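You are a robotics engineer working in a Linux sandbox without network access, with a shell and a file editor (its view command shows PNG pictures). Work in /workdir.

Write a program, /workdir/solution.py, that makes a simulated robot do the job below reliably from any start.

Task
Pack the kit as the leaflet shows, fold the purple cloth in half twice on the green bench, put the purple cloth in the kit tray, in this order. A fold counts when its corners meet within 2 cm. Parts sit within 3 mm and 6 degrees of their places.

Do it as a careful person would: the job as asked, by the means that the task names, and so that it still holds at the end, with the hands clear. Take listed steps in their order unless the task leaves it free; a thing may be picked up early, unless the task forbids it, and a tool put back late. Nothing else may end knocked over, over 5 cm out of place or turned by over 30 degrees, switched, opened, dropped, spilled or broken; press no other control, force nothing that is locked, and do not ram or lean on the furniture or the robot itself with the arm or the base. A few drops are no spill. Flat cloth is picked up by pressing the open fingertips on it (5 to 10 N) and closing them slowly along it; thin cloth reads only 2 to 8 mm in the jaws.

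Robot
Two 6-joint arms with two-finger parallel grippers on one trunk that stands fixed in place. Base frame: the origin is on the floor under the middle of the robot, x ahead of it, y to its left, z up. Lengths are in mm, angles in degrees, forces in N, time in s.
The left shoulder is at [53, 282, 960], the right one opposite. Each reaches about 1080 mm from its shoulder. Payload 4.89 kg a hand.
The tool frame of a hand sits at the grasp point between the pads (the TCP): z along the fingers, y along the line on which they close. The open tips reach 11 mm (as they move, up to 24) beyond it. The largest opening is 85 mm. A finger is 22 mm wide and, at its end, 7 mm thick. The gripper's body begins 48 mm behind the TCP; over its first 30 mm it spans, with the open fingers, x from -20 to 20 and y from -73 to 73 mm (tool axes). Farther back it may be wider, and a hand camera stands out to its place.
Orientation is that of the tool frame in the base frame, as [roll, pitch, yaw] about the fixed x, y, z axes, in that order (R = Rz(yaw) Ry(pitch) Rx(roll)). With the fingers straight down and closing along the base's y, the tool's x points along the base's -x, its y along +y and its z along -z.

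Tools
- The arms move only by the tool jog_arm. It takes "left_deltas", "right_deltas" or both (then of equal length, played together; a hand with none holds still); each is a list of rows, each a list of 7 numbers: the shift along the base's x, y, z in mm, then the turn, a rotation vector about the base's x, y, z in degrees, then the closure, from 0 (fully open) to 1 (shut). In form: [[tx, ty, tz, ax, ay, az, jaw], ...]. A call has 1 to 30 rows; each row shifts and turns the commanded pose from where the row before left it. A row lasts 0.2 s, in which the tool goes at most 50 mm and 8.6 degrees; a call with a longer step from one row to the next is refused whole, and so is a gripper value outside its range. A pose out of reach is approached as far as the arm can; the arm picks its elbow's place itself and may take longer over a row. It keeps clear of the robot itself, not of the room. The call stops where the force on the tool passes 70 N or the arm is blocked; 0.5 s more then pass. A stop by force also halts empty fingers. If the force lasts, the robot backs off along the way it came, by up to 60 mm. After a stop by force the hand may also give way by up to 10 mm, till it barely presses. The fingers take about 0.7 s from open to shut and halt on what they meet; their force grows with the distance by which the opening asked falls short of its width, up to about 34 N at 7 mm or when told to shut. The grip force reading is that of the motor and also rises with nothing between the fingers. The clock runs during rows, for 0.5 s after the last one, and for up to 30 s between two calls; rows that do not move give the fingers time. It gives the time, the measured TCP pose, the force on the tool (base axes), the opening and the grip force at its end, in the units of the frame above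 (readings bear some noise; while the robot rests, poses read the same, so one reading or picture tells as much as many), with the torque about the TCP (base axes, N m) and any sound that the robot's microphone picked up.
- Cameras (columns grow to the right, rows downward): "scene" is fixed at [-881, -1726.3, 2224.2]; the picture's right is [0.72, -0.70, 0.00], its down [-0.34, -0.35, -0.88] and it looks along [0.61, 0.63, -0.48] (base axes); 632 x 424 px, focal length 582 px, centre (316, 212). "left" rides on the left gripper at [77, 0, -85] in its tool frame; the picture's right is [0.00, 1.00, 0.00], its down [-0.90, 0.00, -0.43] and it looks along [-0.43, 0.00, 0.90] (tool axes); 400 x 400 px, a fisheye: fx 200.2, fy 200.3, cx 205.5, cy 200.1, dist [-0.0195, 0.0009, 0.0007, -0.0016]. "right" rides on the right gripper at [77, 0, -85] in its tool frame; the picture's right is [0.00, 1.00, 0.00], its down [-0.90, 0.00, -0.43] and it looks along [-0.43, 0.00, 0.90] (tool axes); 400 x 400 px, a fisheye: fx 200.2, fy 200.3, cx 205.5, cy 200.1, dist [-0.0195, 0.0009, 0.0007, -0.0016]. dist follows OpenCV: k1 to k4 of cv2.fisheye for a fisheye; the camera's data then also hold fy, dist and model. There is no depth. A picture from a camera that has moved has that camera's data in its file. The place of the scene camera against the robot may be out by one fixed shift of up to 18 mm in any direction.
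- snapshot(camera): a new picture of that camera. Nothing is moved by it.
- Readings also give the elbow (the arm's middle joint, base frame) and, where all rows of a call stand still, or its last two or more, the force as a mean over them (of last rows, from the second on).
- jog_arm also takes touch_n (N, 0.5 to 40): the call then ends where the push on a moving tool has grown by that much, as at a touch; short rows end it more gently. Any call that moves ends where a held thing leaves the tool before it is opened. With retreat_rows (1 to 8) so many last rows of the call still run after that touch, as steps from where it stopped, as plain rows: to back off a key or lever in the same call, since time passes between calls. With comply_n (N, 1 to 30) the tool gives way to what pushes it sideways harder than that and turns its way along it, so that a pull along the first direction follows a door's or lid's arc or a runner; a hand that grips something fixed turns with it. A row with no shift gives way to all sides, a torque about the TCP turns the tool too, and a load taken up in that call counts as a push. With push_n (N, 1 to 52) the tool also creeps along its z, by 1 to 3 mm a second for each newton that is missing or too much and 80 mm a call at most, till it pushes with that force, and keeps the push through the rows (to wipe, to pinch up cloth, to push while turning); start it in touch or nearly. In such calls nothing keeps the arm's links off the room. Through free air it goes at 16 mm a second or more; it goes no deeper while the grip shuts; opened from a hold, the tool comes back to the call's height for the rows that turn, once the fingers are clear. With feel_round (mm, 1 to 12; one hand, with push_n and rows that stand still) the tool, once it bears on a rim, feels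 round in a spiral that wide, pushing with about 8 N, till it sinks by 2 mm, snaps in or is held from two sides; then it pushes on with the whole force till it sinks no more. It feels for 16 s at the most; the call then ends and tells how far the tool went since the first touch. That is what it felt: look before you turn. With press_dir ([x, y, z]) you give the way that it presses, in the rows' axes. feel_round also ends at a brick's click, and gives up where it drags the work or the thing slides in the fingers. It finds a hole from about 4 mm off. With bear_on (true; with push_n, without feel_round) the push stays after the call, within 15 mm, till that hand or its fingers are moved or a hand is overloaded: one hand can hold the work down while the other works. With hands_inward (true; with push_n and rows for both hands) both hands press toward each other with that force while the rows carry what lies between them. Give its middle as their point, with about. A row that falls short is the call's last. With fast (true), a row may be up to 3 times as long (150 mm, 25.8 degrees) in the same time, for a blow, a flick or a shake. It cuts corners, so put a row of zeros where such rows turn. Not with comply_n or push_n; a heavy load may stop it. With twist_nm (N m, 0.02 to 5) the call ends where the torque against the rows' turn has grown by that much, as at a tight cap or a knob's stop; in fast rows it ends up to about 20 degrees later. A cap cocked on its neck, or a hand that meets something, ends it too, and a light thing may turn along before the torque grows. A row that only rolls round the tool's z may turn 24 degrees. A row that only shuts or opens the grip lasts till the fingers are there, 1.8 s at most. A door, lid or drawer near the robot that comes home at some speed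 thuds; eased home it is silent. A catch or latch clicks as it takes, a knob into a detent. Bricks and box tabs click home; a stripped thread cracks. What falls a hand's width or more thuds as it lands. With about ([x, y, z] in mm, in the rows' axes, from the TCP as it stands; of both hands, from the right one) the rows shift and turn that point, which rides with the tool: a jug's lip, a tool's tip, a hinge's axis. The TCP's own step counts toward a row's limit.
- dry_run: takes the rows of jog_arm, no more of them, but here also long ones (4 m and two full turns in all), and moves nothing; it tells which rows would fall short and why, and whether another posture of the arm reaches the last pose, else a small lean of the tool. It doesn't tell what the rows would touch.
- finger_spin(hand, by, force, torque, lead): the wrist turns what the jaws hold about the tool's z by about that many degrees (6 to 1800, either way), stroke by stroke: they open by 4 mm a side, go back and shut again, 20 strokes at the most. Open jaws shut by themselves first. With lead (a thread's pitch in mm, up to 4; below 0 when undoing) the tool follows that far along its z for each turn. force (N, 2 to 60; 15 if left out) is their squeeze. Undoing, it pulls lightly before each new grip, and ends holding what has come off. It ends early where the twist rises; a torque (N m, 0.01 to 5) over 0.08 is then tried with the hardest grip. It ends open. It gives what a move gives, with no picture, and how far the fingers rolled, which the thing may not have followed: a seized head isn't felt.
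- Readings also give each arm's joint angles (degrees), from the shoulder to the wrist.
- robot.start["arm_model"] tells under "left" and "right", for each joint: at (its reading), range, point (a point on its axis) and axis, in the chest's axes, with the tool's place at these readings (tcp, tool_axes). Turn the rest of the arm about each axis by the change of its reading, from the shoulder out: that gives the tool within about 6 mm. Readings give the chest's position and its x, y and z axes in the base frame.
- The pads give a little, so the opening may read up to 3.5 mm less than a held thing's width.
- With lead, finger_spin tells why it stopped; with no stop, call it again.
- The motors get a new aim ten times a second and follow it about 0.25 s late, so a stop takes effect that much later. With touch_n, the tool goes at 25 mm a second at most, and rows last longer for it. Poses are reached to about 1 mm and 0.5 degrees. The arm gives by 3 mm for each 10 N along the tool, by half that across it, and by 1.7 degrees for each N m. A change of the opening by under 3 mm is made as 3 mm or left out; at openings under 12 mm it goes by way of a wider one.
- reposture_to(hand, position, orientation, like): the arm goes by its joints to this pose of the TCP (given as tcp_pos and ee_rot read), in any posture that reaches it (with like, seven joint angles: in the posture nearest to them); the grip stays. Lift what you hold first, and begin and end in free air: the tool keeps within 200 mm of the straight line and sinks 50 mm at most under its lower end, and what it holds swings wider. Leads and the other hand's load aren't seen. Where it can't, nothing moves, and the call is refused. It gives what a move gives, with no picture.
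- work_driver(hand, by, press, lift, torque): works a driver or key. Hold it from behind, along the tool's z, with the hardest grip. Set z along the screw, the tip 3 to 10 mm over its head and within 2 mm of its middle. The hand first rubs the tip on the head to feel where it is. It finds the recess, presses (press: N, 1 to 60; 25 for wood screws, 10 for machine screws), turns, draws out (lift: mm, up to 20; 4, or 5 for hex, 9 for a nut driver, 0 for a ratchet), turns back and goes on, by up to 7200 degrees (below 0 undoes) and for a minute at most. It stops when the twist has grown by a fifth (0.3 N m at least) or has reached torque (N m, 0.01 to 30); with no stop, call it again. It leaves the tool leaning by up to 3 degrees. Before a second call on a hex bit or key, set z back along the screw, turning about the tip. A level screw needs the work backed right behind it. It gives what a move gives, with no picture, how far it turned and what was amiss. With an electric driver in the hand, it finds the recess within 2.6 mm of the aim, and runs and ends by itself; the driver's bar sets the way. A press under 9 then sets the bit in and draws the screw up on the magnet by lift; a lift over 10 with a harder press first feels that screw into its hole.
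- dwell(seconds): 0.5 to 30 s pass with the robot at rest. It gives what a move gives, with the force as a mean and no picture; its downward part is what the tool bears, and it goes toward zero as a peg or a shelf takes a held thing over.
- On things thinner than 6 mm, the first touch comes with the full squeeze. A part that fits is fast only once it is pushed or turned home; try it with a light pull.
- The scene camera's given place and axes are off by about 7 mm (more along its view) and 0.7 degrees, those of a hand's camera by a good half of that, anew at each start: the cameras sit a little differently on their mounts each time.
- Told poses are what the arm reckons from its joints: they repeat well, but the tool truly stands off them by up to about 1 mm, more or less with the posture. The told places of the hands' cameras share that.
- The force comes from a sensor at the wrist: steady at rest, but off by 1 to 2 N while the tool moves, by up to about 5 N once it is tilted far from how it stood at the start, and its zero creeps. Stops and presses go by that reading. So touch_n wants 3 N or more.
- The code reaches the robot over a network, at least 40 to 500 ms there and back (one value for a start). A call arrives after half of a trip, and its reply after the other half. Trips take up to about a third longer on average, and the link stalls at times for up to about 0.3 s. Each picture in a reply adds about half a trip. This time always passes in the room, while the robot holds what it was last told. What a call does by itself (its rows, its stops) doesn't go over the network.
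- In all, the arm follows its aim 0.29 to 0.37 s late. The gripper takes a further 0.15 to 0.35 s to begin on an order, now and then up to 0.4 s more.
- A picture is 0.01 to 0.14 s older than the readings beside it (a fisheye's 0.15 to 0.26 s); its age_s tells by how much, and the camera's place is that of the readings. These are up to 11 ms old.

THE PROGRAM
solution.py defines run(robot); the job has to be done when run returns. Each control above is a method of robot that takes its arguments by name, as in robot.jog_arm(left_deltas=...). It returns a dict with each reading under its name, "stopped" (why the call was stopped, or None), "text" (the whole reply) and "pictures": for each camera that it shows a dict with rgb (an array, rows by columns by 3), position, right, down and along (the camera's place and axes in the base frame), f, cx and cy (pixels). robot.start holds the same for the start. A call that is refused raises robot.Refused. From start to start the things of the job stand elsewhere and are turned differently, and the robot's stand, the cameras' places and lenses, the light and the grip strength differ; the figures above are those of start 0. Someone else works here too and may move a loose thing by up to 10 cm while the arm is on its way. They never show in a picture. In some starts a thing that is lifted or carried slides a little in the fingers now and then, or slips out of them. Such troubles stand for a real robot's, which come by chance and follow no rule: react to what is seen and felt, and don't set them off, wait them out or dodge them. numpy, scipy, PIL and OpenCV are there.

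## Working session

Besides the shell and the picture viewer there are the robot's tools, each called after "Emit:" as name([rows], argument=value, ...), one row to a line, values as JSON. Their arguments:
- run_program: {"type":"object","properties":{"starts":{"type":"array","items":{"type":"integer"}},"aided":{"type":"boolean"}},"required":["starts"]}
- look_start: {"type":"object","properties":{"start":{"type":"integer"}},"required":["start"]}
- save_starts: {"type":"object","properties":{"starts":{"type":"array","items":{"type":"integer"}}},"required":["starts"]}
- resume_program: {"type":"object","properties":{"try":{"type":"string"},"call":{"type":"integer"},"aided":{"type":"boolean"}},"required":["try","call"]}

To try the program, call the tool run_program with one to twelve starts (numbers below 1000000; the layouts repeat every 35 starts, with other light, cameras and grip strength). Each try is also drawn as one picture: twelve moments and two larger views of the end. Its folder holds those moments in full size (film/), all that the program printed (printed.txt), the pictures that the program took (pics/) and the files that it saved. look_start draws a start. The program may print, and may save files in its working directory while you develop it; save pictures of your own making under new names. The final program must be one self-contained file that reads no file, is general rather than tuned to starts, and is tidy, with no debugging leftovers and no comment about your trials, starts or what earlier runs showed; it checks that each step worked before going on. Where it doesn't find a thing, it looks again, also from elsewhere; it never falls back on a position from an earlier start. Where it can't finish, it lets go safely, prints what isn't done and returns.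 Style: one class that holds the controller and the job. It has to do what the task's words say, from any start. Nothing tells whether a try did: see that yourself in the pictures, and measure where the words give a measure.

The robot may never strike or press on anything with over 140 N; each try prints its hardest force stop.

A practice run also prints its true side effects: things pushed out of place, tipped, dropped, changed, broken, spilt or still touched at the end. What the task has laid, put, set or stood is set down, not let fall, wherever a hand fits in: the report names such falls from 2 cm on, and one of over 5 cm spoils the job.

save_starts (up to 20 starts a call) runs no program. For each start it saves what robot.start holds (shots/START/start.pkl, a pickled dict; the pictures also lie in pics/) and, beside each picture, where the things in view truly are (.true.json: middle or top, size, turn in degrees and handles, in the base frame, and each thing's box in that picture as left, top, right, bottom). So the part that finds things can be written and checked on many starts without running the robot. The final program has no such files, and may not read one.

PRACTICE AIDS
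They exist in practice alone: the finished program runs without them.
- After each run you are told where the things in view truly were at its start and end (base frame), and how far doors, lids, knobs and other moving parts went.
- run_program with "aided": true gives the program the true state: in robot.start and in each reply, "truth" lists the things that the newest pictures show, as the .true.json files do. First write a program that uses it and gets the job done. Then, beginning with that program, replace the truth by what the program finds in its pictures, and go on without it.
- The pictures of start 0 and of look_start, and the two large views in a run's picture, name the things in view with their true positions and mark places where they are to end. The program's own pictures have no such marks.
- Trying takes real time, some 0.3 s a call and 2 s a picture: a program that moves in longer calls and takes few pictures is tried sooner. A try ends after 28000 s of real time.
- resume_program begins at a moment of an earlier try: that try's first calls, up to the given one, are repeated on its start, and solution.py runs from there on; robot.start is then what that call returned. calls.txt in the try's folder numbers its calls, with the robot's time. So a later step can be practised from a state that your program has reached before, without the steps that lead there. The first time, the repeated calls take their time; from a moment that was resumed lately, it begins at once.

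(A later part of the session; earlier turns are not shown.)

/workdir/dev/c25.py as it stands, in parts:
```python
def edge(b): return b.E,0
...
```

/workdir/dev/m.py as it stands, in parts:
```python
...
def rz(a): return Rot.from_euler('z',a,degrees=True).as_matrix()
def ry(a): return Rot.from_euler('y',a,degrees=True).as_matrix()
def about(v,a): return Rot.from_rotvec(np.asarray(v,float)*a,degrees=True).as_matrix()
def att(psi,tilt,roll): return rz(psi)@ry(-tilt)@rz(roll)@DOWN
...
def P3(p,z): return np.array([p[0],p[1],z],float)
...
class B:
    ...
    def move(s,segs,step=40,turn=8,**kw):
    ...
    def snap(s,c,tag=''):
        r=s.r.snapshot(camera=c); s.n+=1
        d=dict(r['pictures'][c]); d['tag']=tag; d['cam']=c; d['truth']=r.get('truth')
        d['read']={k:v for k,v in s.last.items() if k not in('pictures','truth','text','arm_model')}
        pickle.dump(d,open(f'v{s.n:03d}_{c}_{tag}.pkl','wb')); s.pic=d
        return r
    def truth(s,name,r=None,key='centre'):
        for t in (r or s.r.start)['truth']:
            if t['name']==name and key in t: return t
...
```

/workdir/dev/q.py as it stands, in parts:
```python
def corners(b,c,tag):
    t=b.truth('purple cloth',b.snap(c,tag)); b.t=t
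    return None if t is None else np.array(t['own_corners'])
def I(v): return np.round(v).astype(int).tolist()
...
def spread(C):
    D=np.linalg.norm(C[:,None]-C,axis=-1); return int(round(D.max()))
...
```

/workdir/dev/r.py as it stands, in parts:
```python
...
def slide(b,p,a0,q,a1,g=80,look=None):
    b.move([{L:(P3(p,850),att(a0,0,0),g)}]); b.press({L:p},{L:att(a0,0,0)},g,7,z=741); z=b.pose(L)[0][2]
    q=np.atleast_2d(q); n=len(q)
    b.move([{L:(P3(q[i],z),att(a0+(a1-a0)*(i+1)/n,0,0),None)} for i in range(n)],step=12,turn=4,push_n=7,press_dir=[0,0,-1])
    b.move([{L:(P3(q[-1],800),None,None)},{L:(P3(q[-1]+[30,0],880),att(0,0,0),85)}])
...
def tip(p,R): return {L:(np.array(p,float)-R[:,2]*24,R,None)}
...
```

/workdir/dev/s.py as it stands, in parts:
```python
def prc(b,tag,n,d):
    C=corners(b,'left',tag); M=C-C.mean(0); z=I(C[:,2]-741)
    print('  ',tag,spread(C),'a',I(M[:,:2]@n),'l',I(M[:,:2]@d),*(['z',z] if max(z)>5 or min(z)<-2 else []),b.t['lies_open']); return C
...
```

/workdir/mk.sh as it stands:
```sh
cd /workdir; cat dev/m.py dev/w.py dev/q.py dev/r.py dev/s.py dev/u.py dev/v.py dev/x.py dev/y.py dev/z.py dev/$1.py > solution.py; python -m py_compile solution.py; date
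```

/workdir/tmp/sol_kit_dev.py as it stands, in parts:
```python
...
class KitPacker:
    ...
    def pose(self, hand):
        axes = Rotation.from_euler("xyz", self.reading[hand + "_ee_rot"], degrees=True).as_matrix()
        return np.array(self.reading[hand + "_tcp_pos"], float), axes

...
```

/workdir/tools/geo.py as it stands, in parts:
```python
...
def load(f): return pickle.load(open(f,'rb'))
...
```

```bash
cd /workdir; cat dev/r.py dev/s.py dev/u.py dev/v.py dev/x.py dev/y.py; cat tools/q.py; cat dev/c36.py
```

```text
L='left'
def edge(b): return world(b)[1:]
def slide(b,p,a0,q,a1,g=80,look=None):
    b.move([{L:(P3(p,850),att(a0,0,0),g)}]); b.press({L:p},{L:att(a0,0,0)},g,7,z=741); z=b.pose(L)[0][2]
    q=np.atleast_2d(q); n=len(q)
    b.move([{L:(P3(q[i],z),att(a0+(a1-a0)*(i+1)/n,0,0),None)} for i in range(n)],step=12,turn=4,push_n=7,press_dir=[0,0,-1])
    b.move([{L:(P3(q[-1],800),None,None)},{L:(P3(q[-1]+[30,0],880),att(0,0,0),85)}])
def watch(b,y):
    E,wall=edge(b); b.move([{'right':([560,-120,950],att(0,20,0),85)},{'right':([E-50,y-190,850],att(55,50,0),None)}])
def ext(g): return 24-13*(g/85)**2
def take(b,y,T=75,g=50):
    E,_=edge(b); R=att(0,T,90); z=R[:,2]; dn=np.array([z[2],0,-z[0]])
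    def low(x,h,g): return {L:(np.array([E+x,y,h])-z*ext(g)-dn*g/2,R,g)}
    b.move([{L:([E-20,y,860],att(0,20,60),g)},{L:([E-90,y,790],R,None)},low(-50,708,g),low(-5,708,g)],step=30)
    b.move([low(-3,736,g)],step=10); b.snap('right','under'); b.snap(L,'under')
    b.move([{**low(-2,740,g/2),'n':4},{**low(-2,741,0),'n':4},{'n':3}])
    print('   took',b.last['left_finger_gap'],b.last['left_contact_force']); b.snap('right','took')
def tip(p,R): return {L:(np.array(p,float)-R[:,2]*24,R,None)}
def flip(b,C,s,hgt,oh=24):
    E,wall=edge(b); p=C[:,:2].mean(0); d=unit((C[0]+C[3]-C[1]-C[2])[:2]); n=np.array([d[1],-d[0]]); m=p-n*62
    yc=wall+150; slide(b,m,ang(n),[[E+135,yc],[E+130-oh,yc]],-90); C=pr1(b,'spun'); watch(b,yc)
    near,far=(C[1]+C[2])/2,(C[0]+C[3])/2; y=near[1]+s; bite=E-2-near[0]; take(b,y)
    xc=far[0]-130; R=130-bite
    for th in (25,50,75,100,125,150):
        seg=tip([xc-R*np.cos(np.radians(th))*(1 if th<90 else .95),y,743+hgt*R*np.sin(np.radians(th))],att(0,np.clip(80-th*.9,-15,50),90))
        b.move([seg],step=12)
        if th in (75,150): b.snap('right',f'arc{th}')
    C=corners(b,L,'arc'); far=(C[0]+C[3])/2; now=(C[1]+C[2])/2; print('   bite',round(bite),'far',I(far-[xc+130,y-s,741]),'held',I(now-far))
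    y+=far[1]-near[1]; T=min(t for t in range(-30,1,3) if ik(L,tip([far[0]-bite,y,750],att(0,t,90))[L][0],att(0,t,90))[0]<803); A=att(0,T,90)
    b.move([tip([far[0]-bite-4,y,768],A),tip([far[0]-bite,y,750],A)],step=8); b.snap('right','laid'); pr2(b,'laid')
    b.move([{L:(None,None,14),'n':3}]); q=b.pose(L)[0]
    b.move([{L:(q+[18,0,10],None,None)},{L:(q+[22,0,50],None,None)}],step=8)
    b.move([{L:([far[0]-40,yc,880],att(0,0,0),85)}]); return pr2(b,'f2')
def fold2m(b,C,bias,inn,lay):
    g=85; w,p,n,d,A=grab2(b,C,g,9,bias,inn,rows=12); watch(b,p[1]-40); hang=90
    b.tips([w(0,800,0),w(-40,741+hang+30,10)],step=12); pr2(b,'hang'); b.snap('right','hang')
    way={'long':[w(-50,741+hang+14,15),w(30,741+hang-25,30),w(85,772,45),w(105,753,45)],
         'vert':[w(-40,741+hang-12,10),w(10,741+hang-35,30),w(50,772,45),w(70,753,45)]}[lay]
    b.tips(way[:2],step=10); b.snap('right','mid'); b.tips(way[2:],step=10); pr2(b,'laid'); b.snap('right','laid')
    b.move([{L:(None,None,20),'n':2}]); q=b.pose(L)[0]
    b.move([{L:(q+P3(d*45,18),None,None)},{L:(q+P3(d*55,60),None,None)}],step=15)
    b.move([{L:(P3(p+n*10+d*20,880),A,85)}]); return pr2(b,'f2')
def carry3(b,C,s,oh=24):
    E,wall=edge(b); k=C[:,:2].mean(0); c=np.array(b.t['centre'][:2]); a=ang(k-c); a0=(a+45+45)%90-45
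    rot=(-135-a+180)%360-180; a0=a0+(45 if rot<-120 else 0)
    c2=np.array([E-oh+np.linalg.norm(k-c)*.707,wall+150]); slide(b,c,a0,c2,a0+rot,g=70); C=pr2(b,'edge')
    k=C.mean(0); y=k[1]+s; bite=E-2-k[0]; watch(b,y); take(b,y)
    b.move([tip([E+15,y,775],att(0,55,90)),tip([E+70,y,860],att(0,15,90)),tip([E+80,y,930],att(0,0,90))],step=15); b.snap('right','hang3')
    b.move([{'right':([560,-120,950],att(0,20,0),85)}])
    t=b.truth('kit tray',b.snap('scene','s'),key='top'); yaw=(t['yaw']+180)%180-90; c=np.array(t['top'][:2]); R=rz(yaw)[:2,:2]
    def w(y,z,l): return tip(P3(c+R@[s-64,y],745+z),att(yaw-90,l,90))
    b.move([w(-60,185,10)],step=25); pr2(b,'hang3')
    b.move([w(-80,138,15),w(-10,80,22),w(45,25,22),w(60,8,22)],step=10); pr2(b,'laid3')
    b.move([{L:(None,None,18),'n':3}]); q=b.pose(L)[0]
    b.move([{L:(q+P3(R@[0,14],12),None,None)},{L:(q+P3(R@[0,18],55),None,None)}],step=8)
    b.move([{L:(P3(c+[30,0],880),att(0,0,0),85)}]); pr2(b,'f3'); print('   bite',round(bite),'in tray',I((np.array(b.t['centre'][:2])-c)),b.t['top_z'])
def prc(b,tag,n,d):
    C=corners(b,'left',tag); M=C-C.mean(0); z=I(C[:,2]-741)
    print('  ',tag,spread(C),'a',I(M[:,:2]@n),'l',I(M[:,:2]@d),*(['z',z] if max(z)>5 or min(z)<-2 else []),b.t['lies_open']); return C
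def lay_y(b,p,n,d,A,sg,u,style):
    def w(x,z,l): return {L:(P3(p+n*25-sg*d*x,z),about(P3(n,0),sg*l)@A)}
    b.tips([w(0,830,0),w(80,885-u,-10)],step=15)
    if style=='old': b.tips([w(80,852-u,-10),w(20,826-u,-25),w(-35+u,770,-45),w(-52+u,753,-45)],step=10)
    else: b.tips([w(130,875-u,-15),w(40,826-u,-30),w(-35+u,770,-45),w(-52+u,753,-45)],step=10)
    return prc(b,style+'%+d'%sg,n,d)
def lay_e(b,A,sg,u,z=752):
    E,wall=edge(b); y=wall+150+sg*25; A=att(90*sg,0,0)
    def w(x,z,l): return {L:(P3([E+x,y],z),ry(l)@A)}
    q=b.pose(L)[0]; b.move([{L:(P3(q,900),None,None)}],step=15)
    b.tips([w(-30,870,0),w(-30,z+10,10)],step=20)
    b.tips([w(10,z+6,25),w(130-u,z,35)],step=10)
    return prc(b,'edge%+d'%sg,np.array([0,sg*1.]),np.array([-sg*1.,0]))
def back(b,p,A):
    q=b.pose(L)[0]; b.move([{L:(P3(q,890),None,None)},{L:(P3(p,900),A,None)}],step=15)
def hop(b,C,g,way,off,tag,f=9):
    k=C[:,:2].mean(0); c=np.array(b.t['centre'][:2]); sx,sy=np.sign(k-c); a0=0 if way=='y' else -90; A=att(a0,0,0)
    p=c+np.array([sx*off[0],sy*off[1]]); X,Y=np.array([1.,0]),np.array([0,1.])
    b.pinch({L:p},{L:A},g,f,n=12,z=747); print('   hop',g,way,off,'gap',b.last['left_finger_gap'])
    b.tips([{L:(P3(p,800),A)},{L:(P3(p,850),A)}],step=12); prc(b,'hang'+tag,X,Y)
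    b.tips([{L:(P3(p,754),A)}],step=10)
    b.move([{L:(None,None,None),'n':5}],push_n=5,press_dir=[0,0,-1])
    b.move([{L:(None,None,g),'n':14}],push_n=5,press_dir=[0,0,-1]); q=b.pose(L)[0]
    b.move([{L:(q+[0,0,40],None,None)},{L:(P3(c+[30,0],880),att(0,0,0),85)}],step=20); return prc(b,'hop'+tag,X,Y)
def prp(b,tag,z=False):
    C=corners(b,'left',tag); print(' ',tag,I((C[0]-C[3])[:3 if z else 2]),I((C[1]-C[2])[:3 if z else 2]),end=''); return C
def slay(b,C,way,g,inn,s,tilt,keep):
    C=C[:,:2]; d=unit(C[0]+C[3]-C[1]-C[2]); n=np.array([d[1],-d[0]]); al=way=='along'; A=att(ang(n)+(-90 if al else 0),0,0)
    off=-n*inn-d*(s if al else s+g/2); p=(C[0]+C[3])/2+off; Lf=259-s-(0 if al else g)
    watch(b,p[1]-100)
    b.pinch({L:p},{L:A},g,9,n=12,z=741); b.tips([{L:(P3(p,760),A)}],step=15); print(' ',way,g,inn,s,tilt,keep,'gap',b.last['left_finger_gap'],end=''); prp(b,'bite2')
    def w(y,z,l): return {L:(P3(p+d*y,z),about(P3(n,0),l)@A)}
    t=tilt if al else -tilt*.5; y0=0 if al else g/2
    b.tips([w(-30,820,tilt*.3),w(-110+y0,741+Lf+20,t),w(y0,741+Lf+20,t)],step=15); prp(b,'hang',1); b.snap('right','hang')
    H=Lf-130
    b.tips([w(y0-15,741+Lf-3,t),w(y0-70,741+Lf-35,t),w(y0-175,741+H+8,t)],step=10); C=prp(b,'half'); b.snap('right','half')
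    q=(C[1]+C[2])[:2]/2+off; e=(n if al else d)*g/2*keep; cr=p+d*(y0-175)
    b.tips([{L:(P3(cr*.4+(q+e)*.6,741+H*.6+12),about(P3(n,0),tilt*.5)@A)},{L:(P3(q+e,764),A)}],step=10); prp(b,'over'); b.snap('right','over')
    b.tips([{L:(P3(q+e,750),A)}],step=10)
    b.move([{L:(None,None,None),'n':5}],push_n=5,press_dir=[0,0,-1])
    b.move([{L:(b.pose(L)[0]-P3(e,0),None,g),'n':14}],push_n=5,press_dir=[0,0,-1]); r=b.pose(L)[0]
    b.move([{L:(r+[0,0,40],None,None)},{L:(P3(q+[30,-40],880),att(0,0,0),85)}],step=20); print(); b.snap('right','f2'); return prc(b,'f2',n,d)
SG={'left':-1,'right':1}
def side_y(b):
    E,wall=edge(b); return min(wall+150,-420+np.sqrt(1040**2-(E+120)**2)+48)
def over(b,C,oh):
    E,wall=edge(b); p=C[:,:2].mean(0); d=unit((C[0]+C[3]-C[1]-C[2])[:2]); n=np.array([d[1],-d[0]]); m=p-n*62; yc=side_y(b)
    slide(b,m,ang(n)-90,[[E+135,wall+160],[E+135,wall+150],[E+135,yc]],0,g=80); C=prp(b,'spun')
    near,far=(C[0]+C[3])[:2]/2,(C[1]+C[2])[:2]/2; n=unit(far-near); d=np.array([-n[1],n[0]]); m=near+n*(oh+25)-d*66
    slide(b,m,ang(n),[E+25,yc],0,g=80); C=prp(b,'over',1); print(' at',I(C[0]-[E,yc,740]),I(C[3]-[E,yc,740])); return C
def hatt(h,br,lean,roll): return att(SG[h]*br,lean,(0 if h=='left' else -180)-SG[h]*roll)
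def side(b,yl,yr,zt,bite,br=52,lean=80,g=48,r0=14,unwind=(-60,60)):
    E,wall=edge(b); ys={'left':yl-bite,'right':yr+bite}; x=E+6
    A={h:hatt(h,br,lean,r0) for h in H}
    def w(back,dy,gap): return {h:(np.array([x,ys[h]-SG[h]*dy,zt])-A[h][:,2]*(24+back),A[h],gap) for h in H}
    b.move([{'right':([560,-50,950],att(60,20,r),None)} for r in unwind]+[{'left':([E-40,ys['left']+120,850],hatt('left',br,35,0),g),'right':([E-60,ys['right']-160,860],hatt('right',br,40,r0),g)},w(70,12,g)],step=30)
    b.move([w(25,10,g),w(-3,0,g)],step=10,touch_n=8); F=[I(b.last[h+'_contact_force']) for h in H]; b.r.dwell(seconds=.5); b.snap('right','under')
    b.move([{**w(0,0,0),'n':6},{'n':3}]); print('  took',[b.last[h+'_finger_gap'] for h in H],F,end=''); C=prp(b,'took',1)
    p,R=b.pose(L); print(' in tool',*[I((c-p)@R) for c in C if c[2]<735])
    return ys,C
def flip2(b,C,ys,zt,rl,rr,zr,sq,wd,br=52,lean=80,r0=14,bl=75):
    E,wall=edge(b); far0=far=(C[1]+C[2])/2; xc=far[0]-130; mid=(ys['left']+ys['right'])/2
    def w(x,z,roll,u,sq=0):
        return {h:tip([x,ys[h]+SG[h]*sq,z if h=='left' else max(z,741+zr*(u>.5))],hatt(h,br+((bl if h=='left' else 58)-br)*u,lean+(48-lean)*min(1,1.3*u),min(roll,rl if h=='left' else rr)))[L] for h in H}
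    F=[]
    for seg in ([w(E-22,zt+6,r0+20,0,sq*.3),w(E-30,735,90,.1,sq)],[w(E-22,775,135,.2,sq),w(E+15,815,165,.35,sq)],[w(xc,838,185,.5,sq)]):
        b.move(seg,step=12); F.append(I(b.last['left_contact_force'][1]))
    b.snap('right','arc'); C=prp(b,'arc',1); far=(C[1]+C[2])/2; print(' Fy',F,'far moved',I(far-far0))
    e=far[1]-22-ys['left']
    for h in H: ys[h]+=e
    b.move([w(xc+65,805,215,.8,sq*.8),w(far[0]-20,772,270,1,sq*.4),w(far[0]-12,754,270,1,2)],step=10); b.snap('right','laid'); X,Y=np.eye(2); prc(b,'laid',X,Y); print('   F',[I(b.last[h+'_contact_force']) for h in H],'far moved',I(np.mean(b.t['own_corners'][1:3],0)-far),'j6',b.last['left_joint angles'][-1])
    b.move([{**{h:(None,None,14) for h in H},'n':3}])
    b.move([{h:(b.pose(h)[0]+[wd[0],-SG[h]*wd[1],wd[2]],None,None) for h in H},{h:(b.pose(h)[0]+[wd[0],-SG[h]*(wd[1]+20),60],None,None) for h in H}],step=8)
    b.move([{'left':([E+100,mid+60,880],hatt('left',30,20,100),None),'right':([600,-50,950],att(60,20,-90),None)},{'left':([E+150,mid,880],att(0,0,0),85)}]); return prc(b,'f2',X,Y)
def fold2s(b,C,oh,bite,zr,sq,wd):
    C=over(b,C,oh); k=(C[0]+C[3])/2; zt=min(k[2]+11,688); ys,C=side(b,k[1],k[1]-132,zt,bite); return flip2(b,C,ys,zt,255,260,zr,sq,wd)
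def creep(b,C,ohs):
    E,wall=edge(b); k=C[:,:2].mean(0); x=k[0]-130; y=k[1]-66
    for oh in ohs:
        m=np.array([max(x+70,E+30),y]); dx=E-oh-x; m[0]=max(m[0],E+20-dx); slide(b,m,0,m+[dx,0],0); x+=dx; C=prc(b,'oh%d'%oh,*np.eye(2)); print('    corner x',I(C[:,0].mean()-E),'want',I(x+130-E))
    return C
X,Y=np.eye(2)
def side(b,yl,yr,zt,bite,br=52,lean=80,g=48,r0=14,unwind=(-60,60)):
    E,wall=edge(b); ys={'left':yl-bite,'right':yr+bite}; x=E+6
    A={h:hatt(h,br,lean,r0) for h in H}
    def w(back,dy,gap): return {h:(np.array([x,ys[h]-SG[h]*dy,zt])-A[h][:,2]*(24+back),A[h],gap) for h in H}
    b.move([{'right':([560,-50,950],att(60,20,r),None)} for r in unwind]+[{'left':([E-40,ys['left']+120,850],hatt('left',br,35,0),g),'right':([E-60,ys['right']-160,860],hatt('right',br,40,45),g)},w(70,14,g),w(25,12,g)],step=30)
    b.move([w(-3,0,g)],step=10,touch_n=8); F=[I(b.last[h+'_contact_force']) for h in H]; b.r.dwell(seconds=.5); b.snap('right','under')
    b.move([{**w(0,0,0),'n':6},{'n':3}]); C=corners(b,L,'took')
    p,R=b.pose(L); print('   in tool',*[I((c-p)@R) for c in C if c[2]<735 and abs(c[1]-p[1])<80])
    return ys,C
def flip(b,C,ys,zt,fi,zr,sq,wd,short,ydes,rl=255,rr=260,br=52,lean=80,r0=14,bl=75):
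    E,wall=edge(b); far0=far=C[fi].mean(0); xc=far[0]-130
    def w(x,z,roll,u,sq=0):
        return {h:tip([x,ys[h]+SG[h]*sq,z if h=='left' else max(z,741+zr*(u>.5))],hatt(h,br+((bl if h=='left' else 58)-br)*u,lean+(48-lean)*min(1,1.3*u),min(roll,rl if h=='left' else rr)))[L] for h in H}
    b.move([w(E-22,zt+6,r0+20,0,sq*.3),w(E-30,735,90,.1,sq),w(E-22,775,135,.2,sq),w(E+15,815,165,.35,sq),w(xc,838,185,.5,sq)],step=12)
    C=corners(b,L,'arc'); far=C[fi].mean(0); pass
    e=ydes(C)
    for h in H: ys[h]+=e[h][1]
    def v(x,*a): return {h:w(e[h][0]+x,*a)[h] for h in H}
    b.move([w(xc+65,805,215,.8,sq*.8),v(-8,772,270,1,sq*.4),v(0,754,270,1,2)],step=10); b.snap('right','laid')
    b.move([{**{h:(None,None,14) for h in H},'n':3}]); mid=(ys['left']+ys['right'])/2
    b.move([{h:(b.pose(h)[0]+[wd[0],-SG[h]*wd[1],wd[2]],None,None) for h in H},{h:(b.pose(h)[0]+[wd[0],-SG[h]*(wd[1]+20),60],None,None) for h in H}],step=8)
    b.move([{'left':([E+100,mid+60,880],hatt('left',30,20,100),None),'right':([600,-50,950],att(60,20,-90),None)},{'left':([E+150,mid,880],att(0,0,0),85)}])
def fold2s(b,C,oh=61,bite=26,zr=20,sq=12,wd=(10,24,6),short=14):
    C=over(b,C,oh); k=(C[0]+C[3])/2; zt=min(k[2]+11,688); ys,C=side(b,k[1],k[1]-132,zt,bite)
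    flip(b,C,ys,zt,[1,2],zr,sq,wd,short,lambda C:dict.fromkeys(H,(C[1:3,0].mean()-short,C[1:3,1].mean()-22-ys['left']))); return prc(b,'f2',X,Y)
def fold1s(b,oh=61,bite=26,zr=20,sq=12,wd=(10,24,6),short=17,dy=0):
    C,E,wall=world(b); c=C.mean(0); yaw=ang(C[0]+C[3]-C[1]-C[2])-90
    yr=max(wall+41,min(wall+95,-420+np.sqrt(1045**2-(E+132)**2))); yc=yr-bite+130
    slide(b,c+rz(yaw)[:2,:2]@[-50,0],yaw,[E+90,yc],0); C=corners(b,L,'drag')[:,:2]
    d=unit(C[0]-C[1]); n=np.array([d[1],-d[0]]); slide(b,(C[0]+C[1])/2+n*(oh+25),ang(n),[E+25,yc],0); C=corners(b,L,'over'); print(' room',round(yr-wall),'at',I(C[0]-[E,yc,740]),I(C[1]-[E,yc,740]))
    zt=min(C[:2,2].mean()+11,688); ys,C=side(b,C[0,1],C[1,1],zt,bite,unwind=(60,))
    flip(b,C,ys,zt,[2,3],max(zr,min(45,95-(yr-wall))),sq,wd,short,lambda C:{'left':(C[3,0]-short,C[3,1]-20-ys['left']+dy),'right':(C[2,0]-short,C[2,1]+20-ys['right']+dy)}); return pr1(b,'f1')
def scoop(b,C,way,g,s,out=3,f=8,rel='press'):
    K=np.array(b.t['corners'])[:,:2]; mid=np.array(b.t['centre'][:2]); k=C[:,:2].mean(0); sx,sy=np.sign(k-mid)
    o={'x':X*sx,'y':Y*sy,'d':unit(X*sx+Y*sy)}[way]; t=np.array([-o[1],o[0]]); t*=np.sign(t@(mid-k)+1e-6)
    p=k+o*(((C[:,:2]-k)@o).max()+out-g/2)+t*s; a=(ang(o)-90+135)%180-135; A=att(a,0,0)
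    b.pinch({L:p},{L:A},g,f,n=max(6,g//7),z=747); print('   scoop',way,g,s,out,rel,'gap',b.last['left_finger_gap']); prc(b,'got',X,Y)
    v=unit(mid-p); Lh=np.linalg.norm(2*mid-k-p)-g*.4
    b.tips([{L:(P3(p+v*15,790),A)},{L:(P3(p+v*Lh*.8,765+Lh),A)}],step=12); prc(b,'hang',X,Y); b.snap('right','hang')
    b.tips([{L:(P3(p+v*Lh*.8,745+Lh-15),A)},{L:(P3(p+v*Lh*.45,745+Lh*.62),A)},{L:(P3(p+v*5,775),A)},{L:(P3(p-v*10,755),A)}],step=10); b.snap('right','down'); prc(b,'down',X,Y)
    if rel=='press':
        b.move([{L:(None,None,None),'n':5}],push_n=5,press_dir=[0,0,-1]); b.move([{L:(None,None,g),'n':10}],push_n=5,press_dir=[0,0,-1])
    else: b.move([{L:(None,None,25),'n':4}])
    q=b.pose(L)[0]; b.move([{L:(q+[0,0,45],None,None)},{L:(P3(mid+[30,0],880),att(0,0,0),85)}],step=20); return prc(b,'f3',X,Y)
def spy(b):
    m=b.t['centre']; b.move([{'right':([m[0]-130,m[1]-190,830],att(55,55,0),None)}])
R_='right'
def side(b,yl,yr,zt,bite,br=52,lean=80,gs=(48,48),r0=14,unwind=(-60,60)):
    E,wall=edge(b); ys={'left':yl-bite,'right':yr+bite}; G=dict(zip(H,gs))
    A={h:hatt(h,br,lean,r0) for h in H}
    def w(back,dy,shut=0): return {h:(np.array([E+6-(G[h]-48)*.5/.79,ys[h]-SG[h]*dy,zt])-A[h][:,2]*(24+back),A[h],0 if shut else G[h]) for h in H}
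    b.move([{'right':([560,-50,950],att(60,20,r),None)} for r in unwind]+[{'left':([E-40,ys['left']+120,850],hatt('left',br,35,0),G[L]),'right':([E-60,ys['right']-160,860],hatt('right',br,40,45),G[R_])},w(70,14),w(25,12)],step=30)
    b.move([w(-3,0)],step=10,touch_n=8); b.r.dwell(seconds=.5); b.snap('right','under')
    b.move([{**w(0,0,1),'n':6},{'n':3}]); C=corners(b,L,'took')
    p,R=b.pose(L); print('   in tool',*[I((c-p)@R) for c in C if c[2]<735 and abs(c[1]-p[1])<80])
    return ys,C
def fold2s(b,C,oh=61,bite=26,zr=20,sq=12,wd=(10,24,6),short=12,gs=(48,48)):
    C=over(b,C,oh); k=(C[0]+C[3])/2; zt=min(k[2]+11,688); ys,C=side(b,k[1],k[1]-132,zt,bite,gs=gs)
    flip(b,C,ys,zt,[1,2],zr,sq,wd,short,lambda C:dict.fromkeys(H,(C[1:3,0].mean()-short,C[1:3,1].mean()-20-ys['left']))); return prc(b,'f2',X,Y)
def carry(b,C,oh=66,bite=18,up=13,lam=30,rho=55,zr=18,br=52,drag=12,wd=(10,24,10),g=54,tx=0):
    E,wall=edge(b); k=C[:,:2].mean(0); c=np.array(b.t['centre'][:2]); a=ang(k-c); yc=wall+112; c=k-unit(k-c)*(oh+24)
    b.move([{L:(P3(c,850),att(a-180,0,0),76)}]); b.press({L:c},{L:att(a-180,0,0)},76,7,z=743); z=b.pose(L)[0][2]
    b.move([{L:([E+130,wall+150,z],att((a-180)/2,0,0),None)},{L:([E+125,yc,z],att(0,0,0),None)}],step=12,turn=4,push_n=7,press_dir=[0,0,-1])
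    b.move([{L:([E+24,yc,z],None,None)}],step=10,push_n=7,press_dir=[0,0,-1],bear_on=True)
    A=hatt(R_,br,80,14); b.move([{R_:([560,-50,950],att(60,20,60),None)},{R_:([E-60,yc-160,860],hatt(R_,br,40,45),g)},{R_:(np.array([E-15,yc-20,700])-A[:,2]*120,A,g)}],step=30)
    b.r.dwell(seconds=.5); C=corners(b,R_,'tip'); print('   tip',*[I(c-[E,yc,740]) for c in C],I(b.last['left_contact_force'])); k=C.mean(0); y=k[1]+bite; zt=min(k[2]+up,688)
    if k[2]<500: return
    def w(back,dy,gap): return {R_:(np.array([E+6-(g-48)*.63,y-dy,zt])-A[:,2]*(24+back),A,gap)}
    b.move([w(70,20,g),w(25,16,g)],step=30)
    b.move([w(-3,0,g)],step=10,touch_n=8); b.r.dwell(seconds=.5); b.snap('right','under3')
    b.move([{**w(0,0,0),'n':6},{'n':3}]); C=corners(b,R_,'took3'); p,R=b.pose(R_); print('   in tool',b.last['right_finger_gap'],*[I((c-p)@R) for c in C])
    t=b.truth('kit tray',b.snap('scene','s'),key='top'); yaw=(t['yaw']+180)%180-90; c=np.array(t['top'][:2]); R=rz(yaw)[:2,:2]
    b.move([{L:([E+24,yc,800],None,None)},{L:([E+100,yc+230,900],att(-90,35,0),85)}],step=25)
    def rt(p,A): return {R_:tip(p,A)[L]}
    def u(x,z,roll,lean,bb=br): return rt([x,y,z],hatt(R_,bb,lean,roll))
    b.move([u(E-22,zt+6,34,80),u(E-30,735,90,76),u(E-22,785,135,70),u(E+25,850,165,62),u(E+80,915,180,60),u(E+90,975,180,60)],step=14); prc(b,'hang3',X,Y)
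    D=R@unit(np.array([1,-1])); T=np.array([-D[1],D[0]]); mid=c+R@[tx,20]; q=mid+D*(92-up)+T*bite*.8; bb=45+yaw
    def v(s,z,roll,lean): return rt(P3(q+D*s,745+z),hatt(R_,bb,lean,roll))
    b.move([{**v(-140-drag,230,180,60),L:(P3(c+[30,260],900),att(-90,40,0),None)}],step=25); b.move([v(-145-drag,172,180,60),v(-125,150,180+rho*.3,56),v(-70,100,180+rho*.7,(60+lam)/2),v(-15,zr+22,180+rho,lam),v(0,zr,180+rho,lam)],step=10,touch_n=10)
    prc(b,'laid3',X,Y); b.move([{R_:(None,None,16),'n':3}]); p=b.pose(R_)[0]
    b.move([{R_:(p+P3(D*wd[0]-T*wd[1],wd[2]),None,None)},{R_:(p+P3(D*wd[0]-T*(wd[1]+20),70),None,None)}],step=8)
    b.move([{R_:([560,-200,950],None,None)},{L:(P3(c+[30,0],890),att(0,0,0),85)}]); C=prc(b,'f3',X,Y); K=np.array(b.t['corners'])[:,:2]
    print('   in tray',I((np.array(b.t['centre'][:2])-c)@R),I((C[:,:2].mean(0)-c)@R),'x',I([((K-c)@R)[:,0].min(),((K-c)@R)[:,0].max()]),b.t['top_z'])
import sys,json,time
for i,a in enumerate(sys.argv[1:]): json.dump(eval(a),open(f'/workdir/tmp/q/{int(time.time())}_{i:02d}.json','w'))
def rows(h,p0,R0,seq):
    out=[]
    for p,R in seq:
        out.append([*map(float,np.array(p)-p0),*map(float,Rot.from_matrix(R@R0.T).as_rotvec(degrees=True)),0.]); p0,R0=np.array(p,float),R
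    return out
def run(robot):
    b=B(robot); p0,R0=b.pose(L)
    for E in (592,642):
      for y in (310,380,450):
        for roll in (90,-90):
          out=''
          for T in (60,70,80):
            out+=f' T{T}:'
            for br in (-45,-35,-25,-15,0,20,35):
                R=att(br,T,roll); p=np.array([E-5,y,725])-R[:,2]*24
                r=robot.dry_run(left_deltas=rows(L,p0,R0,[([E-20,y,880],att(br,20,roll*.7)),(p-R[:,2]*45+[0,0,60],R),(p-R[:,2]*45,R),(p,R)]))
                t=r['text']; out+='b' if 'body' in t else 'x' if 'short' in t and 'short by' in t else '.'
          print(E,y,roll,out)
    print(t[:300])
```

```bash
cd /workdir; cat runs/047*/printed.txt | head -70; ls runs | tail -30; ls runs/047_start21* 2>/dev/null| head -50
```

```text
{'short': 16, 'dy': 24} f1 [5, 3] [1, 1]   f2 16 a [9, -4, -4, -1] l [5, 1, 1, -7] z [8, 0, 1, 6] 0.26
  LIP 35 42 -1 28 78 64 len 116 edge 17 76REACH ['left hand out of reach, approached as far as the arm can']
REACH ['left hand out of reach, approached as far as the arm can']
REACH ['left hand out of reach, approached as far as the arm can']
 gap 56.1 [-1, -2, -3] got 17
   hang 17 x [8, -6, -8, 6] y [8, 1, 1, -9] z [0, 0, 1, 0] at [-14, 42, -194]
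   laid3 17 a [8, -6, -8, 6] l [8, 1, 1, -9] 0.21
   f3 17 a [8, -6, -8, 6] l [8, 1, 1, -9] 0.21
   in tray [-85, 294] [-25, 346] x [-128, -17] 759.0
{'short': 16, 'dy': 24} f1 [4, 6] [8, 5]   f2 14 a [2, -1, 1, -1] l [8, 2, -4, -6] 0.26
  LIP 35 60 1 28 78 64 len 121 edge 15 85REACH ['left hand out of reach, approached as far as the arm can']
REACH ['left hand out of reach, approached as far as the arm can']
REACH ['left hand out of reach, approached as far as the arm can']
 gap 56.4 [0, -2, 3] got 15
   hang 15 x [-1, -1, 1, 0] y [9, 3, -5, -6] z [1, -1, 0, 1] at [-5, 60, -193]
   laid3 15 a [-1, -1, 1, 0] l [9, 3, -5, -6] 0.23
   f3 15 a [-1, -1, 1, 0] l [9, 3, -5, -6] 0.23
   in tray [-129, 302] [-74, 365] x [-180, -68] 765.0
{'short': 16, 'dy': 24} f1 [3, 8] [4, 7]   f2 15 a [2, 0, 6, -7] l [6, -3, -5, 2] 0.28
  LIP 22 50 1 28 78 64 len 119 edge 20 96REACH ['left hand out of reach, approached as far as the arm can']
REACH ['left hand out of reach, approached as far as the arm can']
REACH ['left hand out of reach, approached as far as the arm can']
 gap 56.3 [-1, 1, 1] got 20
   hang 20 x [-2, 1, 7, -5] y [11, -5, -7, 1] z [0, 0, 0, 0] at [6, 50, -194]
   laid3 20 a [-2, 1, 7, -5] l [11, -5, -7, 1] 0.26
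   f3 20 a [-2, 1, 7, -5] l [11, -5, -7, 1] 0.26
   in tray [-140, 295] [-91, 366] x [-202, -67] 760.0
{'short': 16, 'dy': 24} f1 [5, 5] [3, 4]   f2 11 a [2, -1, 1, -2] l [7, -3, -2, -2] 0.28
  LIP 35 28 1 28 78 64 len 123 edge 14 84REACH ['left hand out of reach, approached as far as the arm can']
REACH ['left hand out of reach, approached as far as the arm can']
REACH ['left hand out of reach, approached as far as the arm can']
 gap 56.6 [-3, 0, -2] got 14
   hang 14 x [-2, 0, 2, -2] y [10, -4, -4, -2] z [1, -1, 0, 1] at [-6, 28, -193]
   laid3 14 a [-2, 0, 2, -2] l [10, -4, -4, -2] 0.23
   f3 14 a [-2, 0, 2, -2] l [10, -4, -4, -2] 0.23
   in tray [-114, 304] [-62, 369] x [-158, -54] 765.0
{'short': 16, 'dy': 24} f1 [5, 6] [3, 3]   f2 16 a [7, -5, -3, 0] l [6, 2, 0, -8] 0.25
  LIP 28 60 -1 28 78 64 len 117 edge 15 89REACH ['left hand out of reach, approached as far as the arm can']
REACH ['left hand out of reach, approached as far as the arm can']
REACH ['left hand out of reach, approached as far as the arm can']
 gap 56.0 [-6, 1, 4] got 15
   hang 15 x [4, -4, -2, 3] y [9, -1, -2, -6] z [1, -1, -1, 0] at [-1, 60, -193]
   laid3 15 a [4, -4, -2, 3] l [9, -1, -2, -6] 0.23
   f3 15 a [4, -4, -2, 3] l [9, -1, -2, -6] 0.23
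   in tray [-119, 305] [-62, 365] x [-168, -58] 761.0
{'short': 16, 'dy': 24} f1 [2, 7] [5, 5]   f2 12 a [2, 0, 3, -5] l [7, -2, -4, -2] 0.27
  LIP 28 60 1 28 78 64 len 122 edge 14 93REACH ['left hand out of reach, approached as far as the arm can']
REACH ['left hand out of reach, approached as far as the arm can']
REACH ['left hand out of reach, approached as far as the arm can']
 gap 47.6 [0, -1, 1] got 14
   hang 14 x [0, 0, 3, -2] y [10, -2, -4, -2] z [0, -1, -1, 1] at [3, 60, -193]
   laid3 14 a [0, 0, 3, -2] l [10, -2, -4, -2] 0.25
   f3 14 a [0, 0, 3, -2] l [10, -2, -4, -2] 0.25
   in tray [-101, 304] [-39, 361] x [-156, -38] 757.0
{'short': 16, 'dy': 24} f1 [8, 2] [-5, 0]   f2 18 a [4, -4, -2, 0] l [12, -4, -1, -6] 0.28
  LIP 28 42 -1 28 78 64 len 120 edge 21 87REACH ['left hand out of reach, approached as far as the arm can']
REACH ['left hand out of reach, approached as far as the arm can']
REACH ['left hand out of reach, approached as far as the arm can']
 gap 56.0 [0, 1, 1] got 21
   hang 21 x [2, -2, -1, 2] y [14, -4, -2, -7] z [-1, -1, 0, 1] at [-3, 42, -193]
   laid3 21 a [2, -2, -1, 2] l [14, -4, -2, -7] 0.22
   f3 21 a [2, -2, -1, 2] l [14, -4, -2, -7] 0.22
   in tray [-111, 285] [-54, 346] x [-160, -52] 753.0
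{'short': 16, 'dy': 24} f1 [5, 8] [3, 8]   f2 11 a [3, -3, 5, -6] l [4, -2, -2, 1] 0.27
  LIP 28 42 1 28 78 64 len 119 edge 15 89REACH ['left hand out of reach, approached as far as the arm can']
REACH ['left hand out of reach, approached as far as the arm can']
REACH ['left hand out of reach, approached as far as the arm can']
 gap 48.5 [0, -2, 0] got 15
   hang 15 x [0, -2, 6, -4] y [9, -4, -5, -1] z [1, -1, -1, 1] at [-1, 42, -193]
   laid3 15 a [0, -2, 6, -4] l [9, -4, -5, -1] 0.25
045_start11
045_start14
045_start19
045_start21
045_start22
045_start25
045_start28
045_start3
045_start6
046_start0
046_start1
046_start10
046_start11
046_start14
046_start19
046_start21
046_start22
046_start25
046_start28
046_start3
046_start6
047_start0
047_start10
047_start14
047_start21
047_start22
047_start25
047_start3
047_start6
048_start21
calls.txt
film
film.png
pics
printed.txt
solution.py
v001_left_drag.pkl
v002_left_bite.pkl
v003_left_f1.pkl
v004_left_spun.pkl
v005_left_over.pkl
v006_right_under.pkl
v007_left_took.pkl
v008_left_arc.pkl
v009_right_laid.pkl
v010_left_f2.pkl
v011_left_f2.pkl
v012_left_edge.pkl
v013_right_lip.pkl
v014_left_lip.pkl
v015_right_got.pkl
v016_left_got.pkl
v017_right_hang3.pkl
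v018_left_hang3.pkl
v019_scene_s.pkl
v020_left_laid3.pkl
v021_left_f3.pkl
```

```bash
cd /workdir; cat >> dev/z.py <<'EOF'
def lip(b,C,oh=28,s=60,way=1,drag=28,side=15,br=20,T=60,g=64,lean=22):
    E,wall=edge(b); K=np.array(b.t['corners'])[:,:2]; x0=np.sort(K[:,0])[:2].mean(); k=C[:,:2].mean(0); print('  LIP',oh,s,way,drag,side,br,T,g,'len',I(k[0]-x0),end='')
    m=np.array([x0+72,k[1]-66]); slide(b,m,0,m+[E-oh-x0,0],0,g=76); C=corners(b,L,'edge'); y=C[:,1].mean()-s; print(' edge',spread(C),I(C[:,0].mean()-E),end='')
    b.move([{'right':([560,-50,950],att(60,20,-90),None)},{'right':([E-20,y-330,860],att(80,65,-180),None)}])
    R=att(br,T,90); x=-3-11*abs(np.sin(np.radians(br)))
    def w(back,gap): return {L:(np.array([E+x,y,742])-R[:,2]*24-R[:,2]*[1,1,.3]*back,R,gap)}
    b.move([{L:([E-20,y,860],att(br,20,60),g)},{L:(w(45,g)[L][0]+[0,0,50],R,None)},w(45,g)],step=30)
    b.move([w(0,g)],step=10); b.r.dwell(seconds=.5); b.snap('right','lip'); b.snap(L,'lip')
    b.move([{**w(0,0),'n':8},{'n':3}]); print(' gap',b.last['left_finger_gap'],I(b.last['left_contact_force']),end=''); b.snap('right','got'); print(' got',spread(corners(b,L,'got')))
    V=about([1,0,0],side)@att(0,0,90)
    b.move([tip([E+8,y,775],ry(-45)@V),tip([E+55,y,835],ry(-20)@V),tip([E+90,y,880],V),tip([E+90,y,935],V)],step=14); b.r.dwell(seconds=1); b.snap('right','hang3')
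    C=corners(b,L,'hang3'); M=C-C.mean(0); print('   hang',spread(C),'x',I(M[:,0]),'y',I(M[:,1]),'z',I(M[:,2]),'at',I(C.mean(0)-[E+90,y,935]))
    b.move([{'right':([560,-200,950],att(60,20,-180),85)}])
    t=b.truth('kit tray',b.snap('scene','s'),key='top'); yaw=(t['yaw']+180)%180-90; c=np.array(t['top'][:2]); R=rz(yaw)[:2,:2]; Lh=132-oh+3
    def w(u,z,l): return tip(P3(c+R@[64-s,way*(u+53)],745+z),rz(yaw-90)@ry(-way*l)@V)
    u=-Lh-drag
    b.move([w(u,190,5)],step=25); b.r.dwell(seconds=1)
    b.move([w(u,Lh+4,10),w(u+58,Lh-20,15),w(-20,32,lean),w(0,10,lean)],step=11); prc(b,'laid3',X,Y)
    b.move([{L:(None,None,24),'n':3}]); q=b.pose(L)[0]
    b.move([{L:(q+P3(R@[0,14*way],25),None,None)},{L:(q+P3(R@[0,18*way],60),None,None)}],step=8)
    b.move([{L:(P3(c+[30,0],890),att(0,0,0),85)}]); C=prc(b,'f3',X,Y); K=(np.array(b.t['corners'])[:,:2]-c)@R
    print('   in tray',I((np.array(b.t['centre'][:2])-c)@R),I((C[:,:2].mean(0)-c)@R),'x',I([K[:,0].min(),K[:,0].max()]),b.t['top_z'])
EOF
python - <<'EOF'
import pickle,glob
d=pickle.load(open('/workdir/runs/047_start21/v019_scene_s.pkl','rb'))
for t in d['truth']:
    if 'tray' in t['name']: print({k:v for k,v in t.items() if k!='box'})
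EOF
python tools/q.py "[{'short':16,'dy':24},[28,60,1,28,15]]" "[{'short':16,'dy':24},[28,42,1,28,15]]" "[{'short':16,'dy':24},[35,60,1,28,15]]" "[{'short':16,'dy':24},[35,42,1,28,15]]" "[{'short':16,'dy':24},[28,60,-1,28,15]]" "[{'short':16,'dy':24},[28,42,-1,28,15]]" "[{'short':16,'dy':24},[35,28,1,28,15]]" "[{'short':16,'dy':24},[35,42,1,28,0]]"; sh mk.sh c35
```

```text
{'name': 'kit tray', 'centre': [772.0, 56.0, 769.0], 'size': [224.0, 290.0, 58.0], 'yaw': -94.0, 'tilt': 0, 'foot_top_z': [740.0, 798.0]}
{'name': 'kit tray', 'top': [713.0, 61.0, 745.0], 'size': [212.0, 160.0], 'yaw': -94.0}
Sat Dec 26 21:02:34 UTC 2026
```

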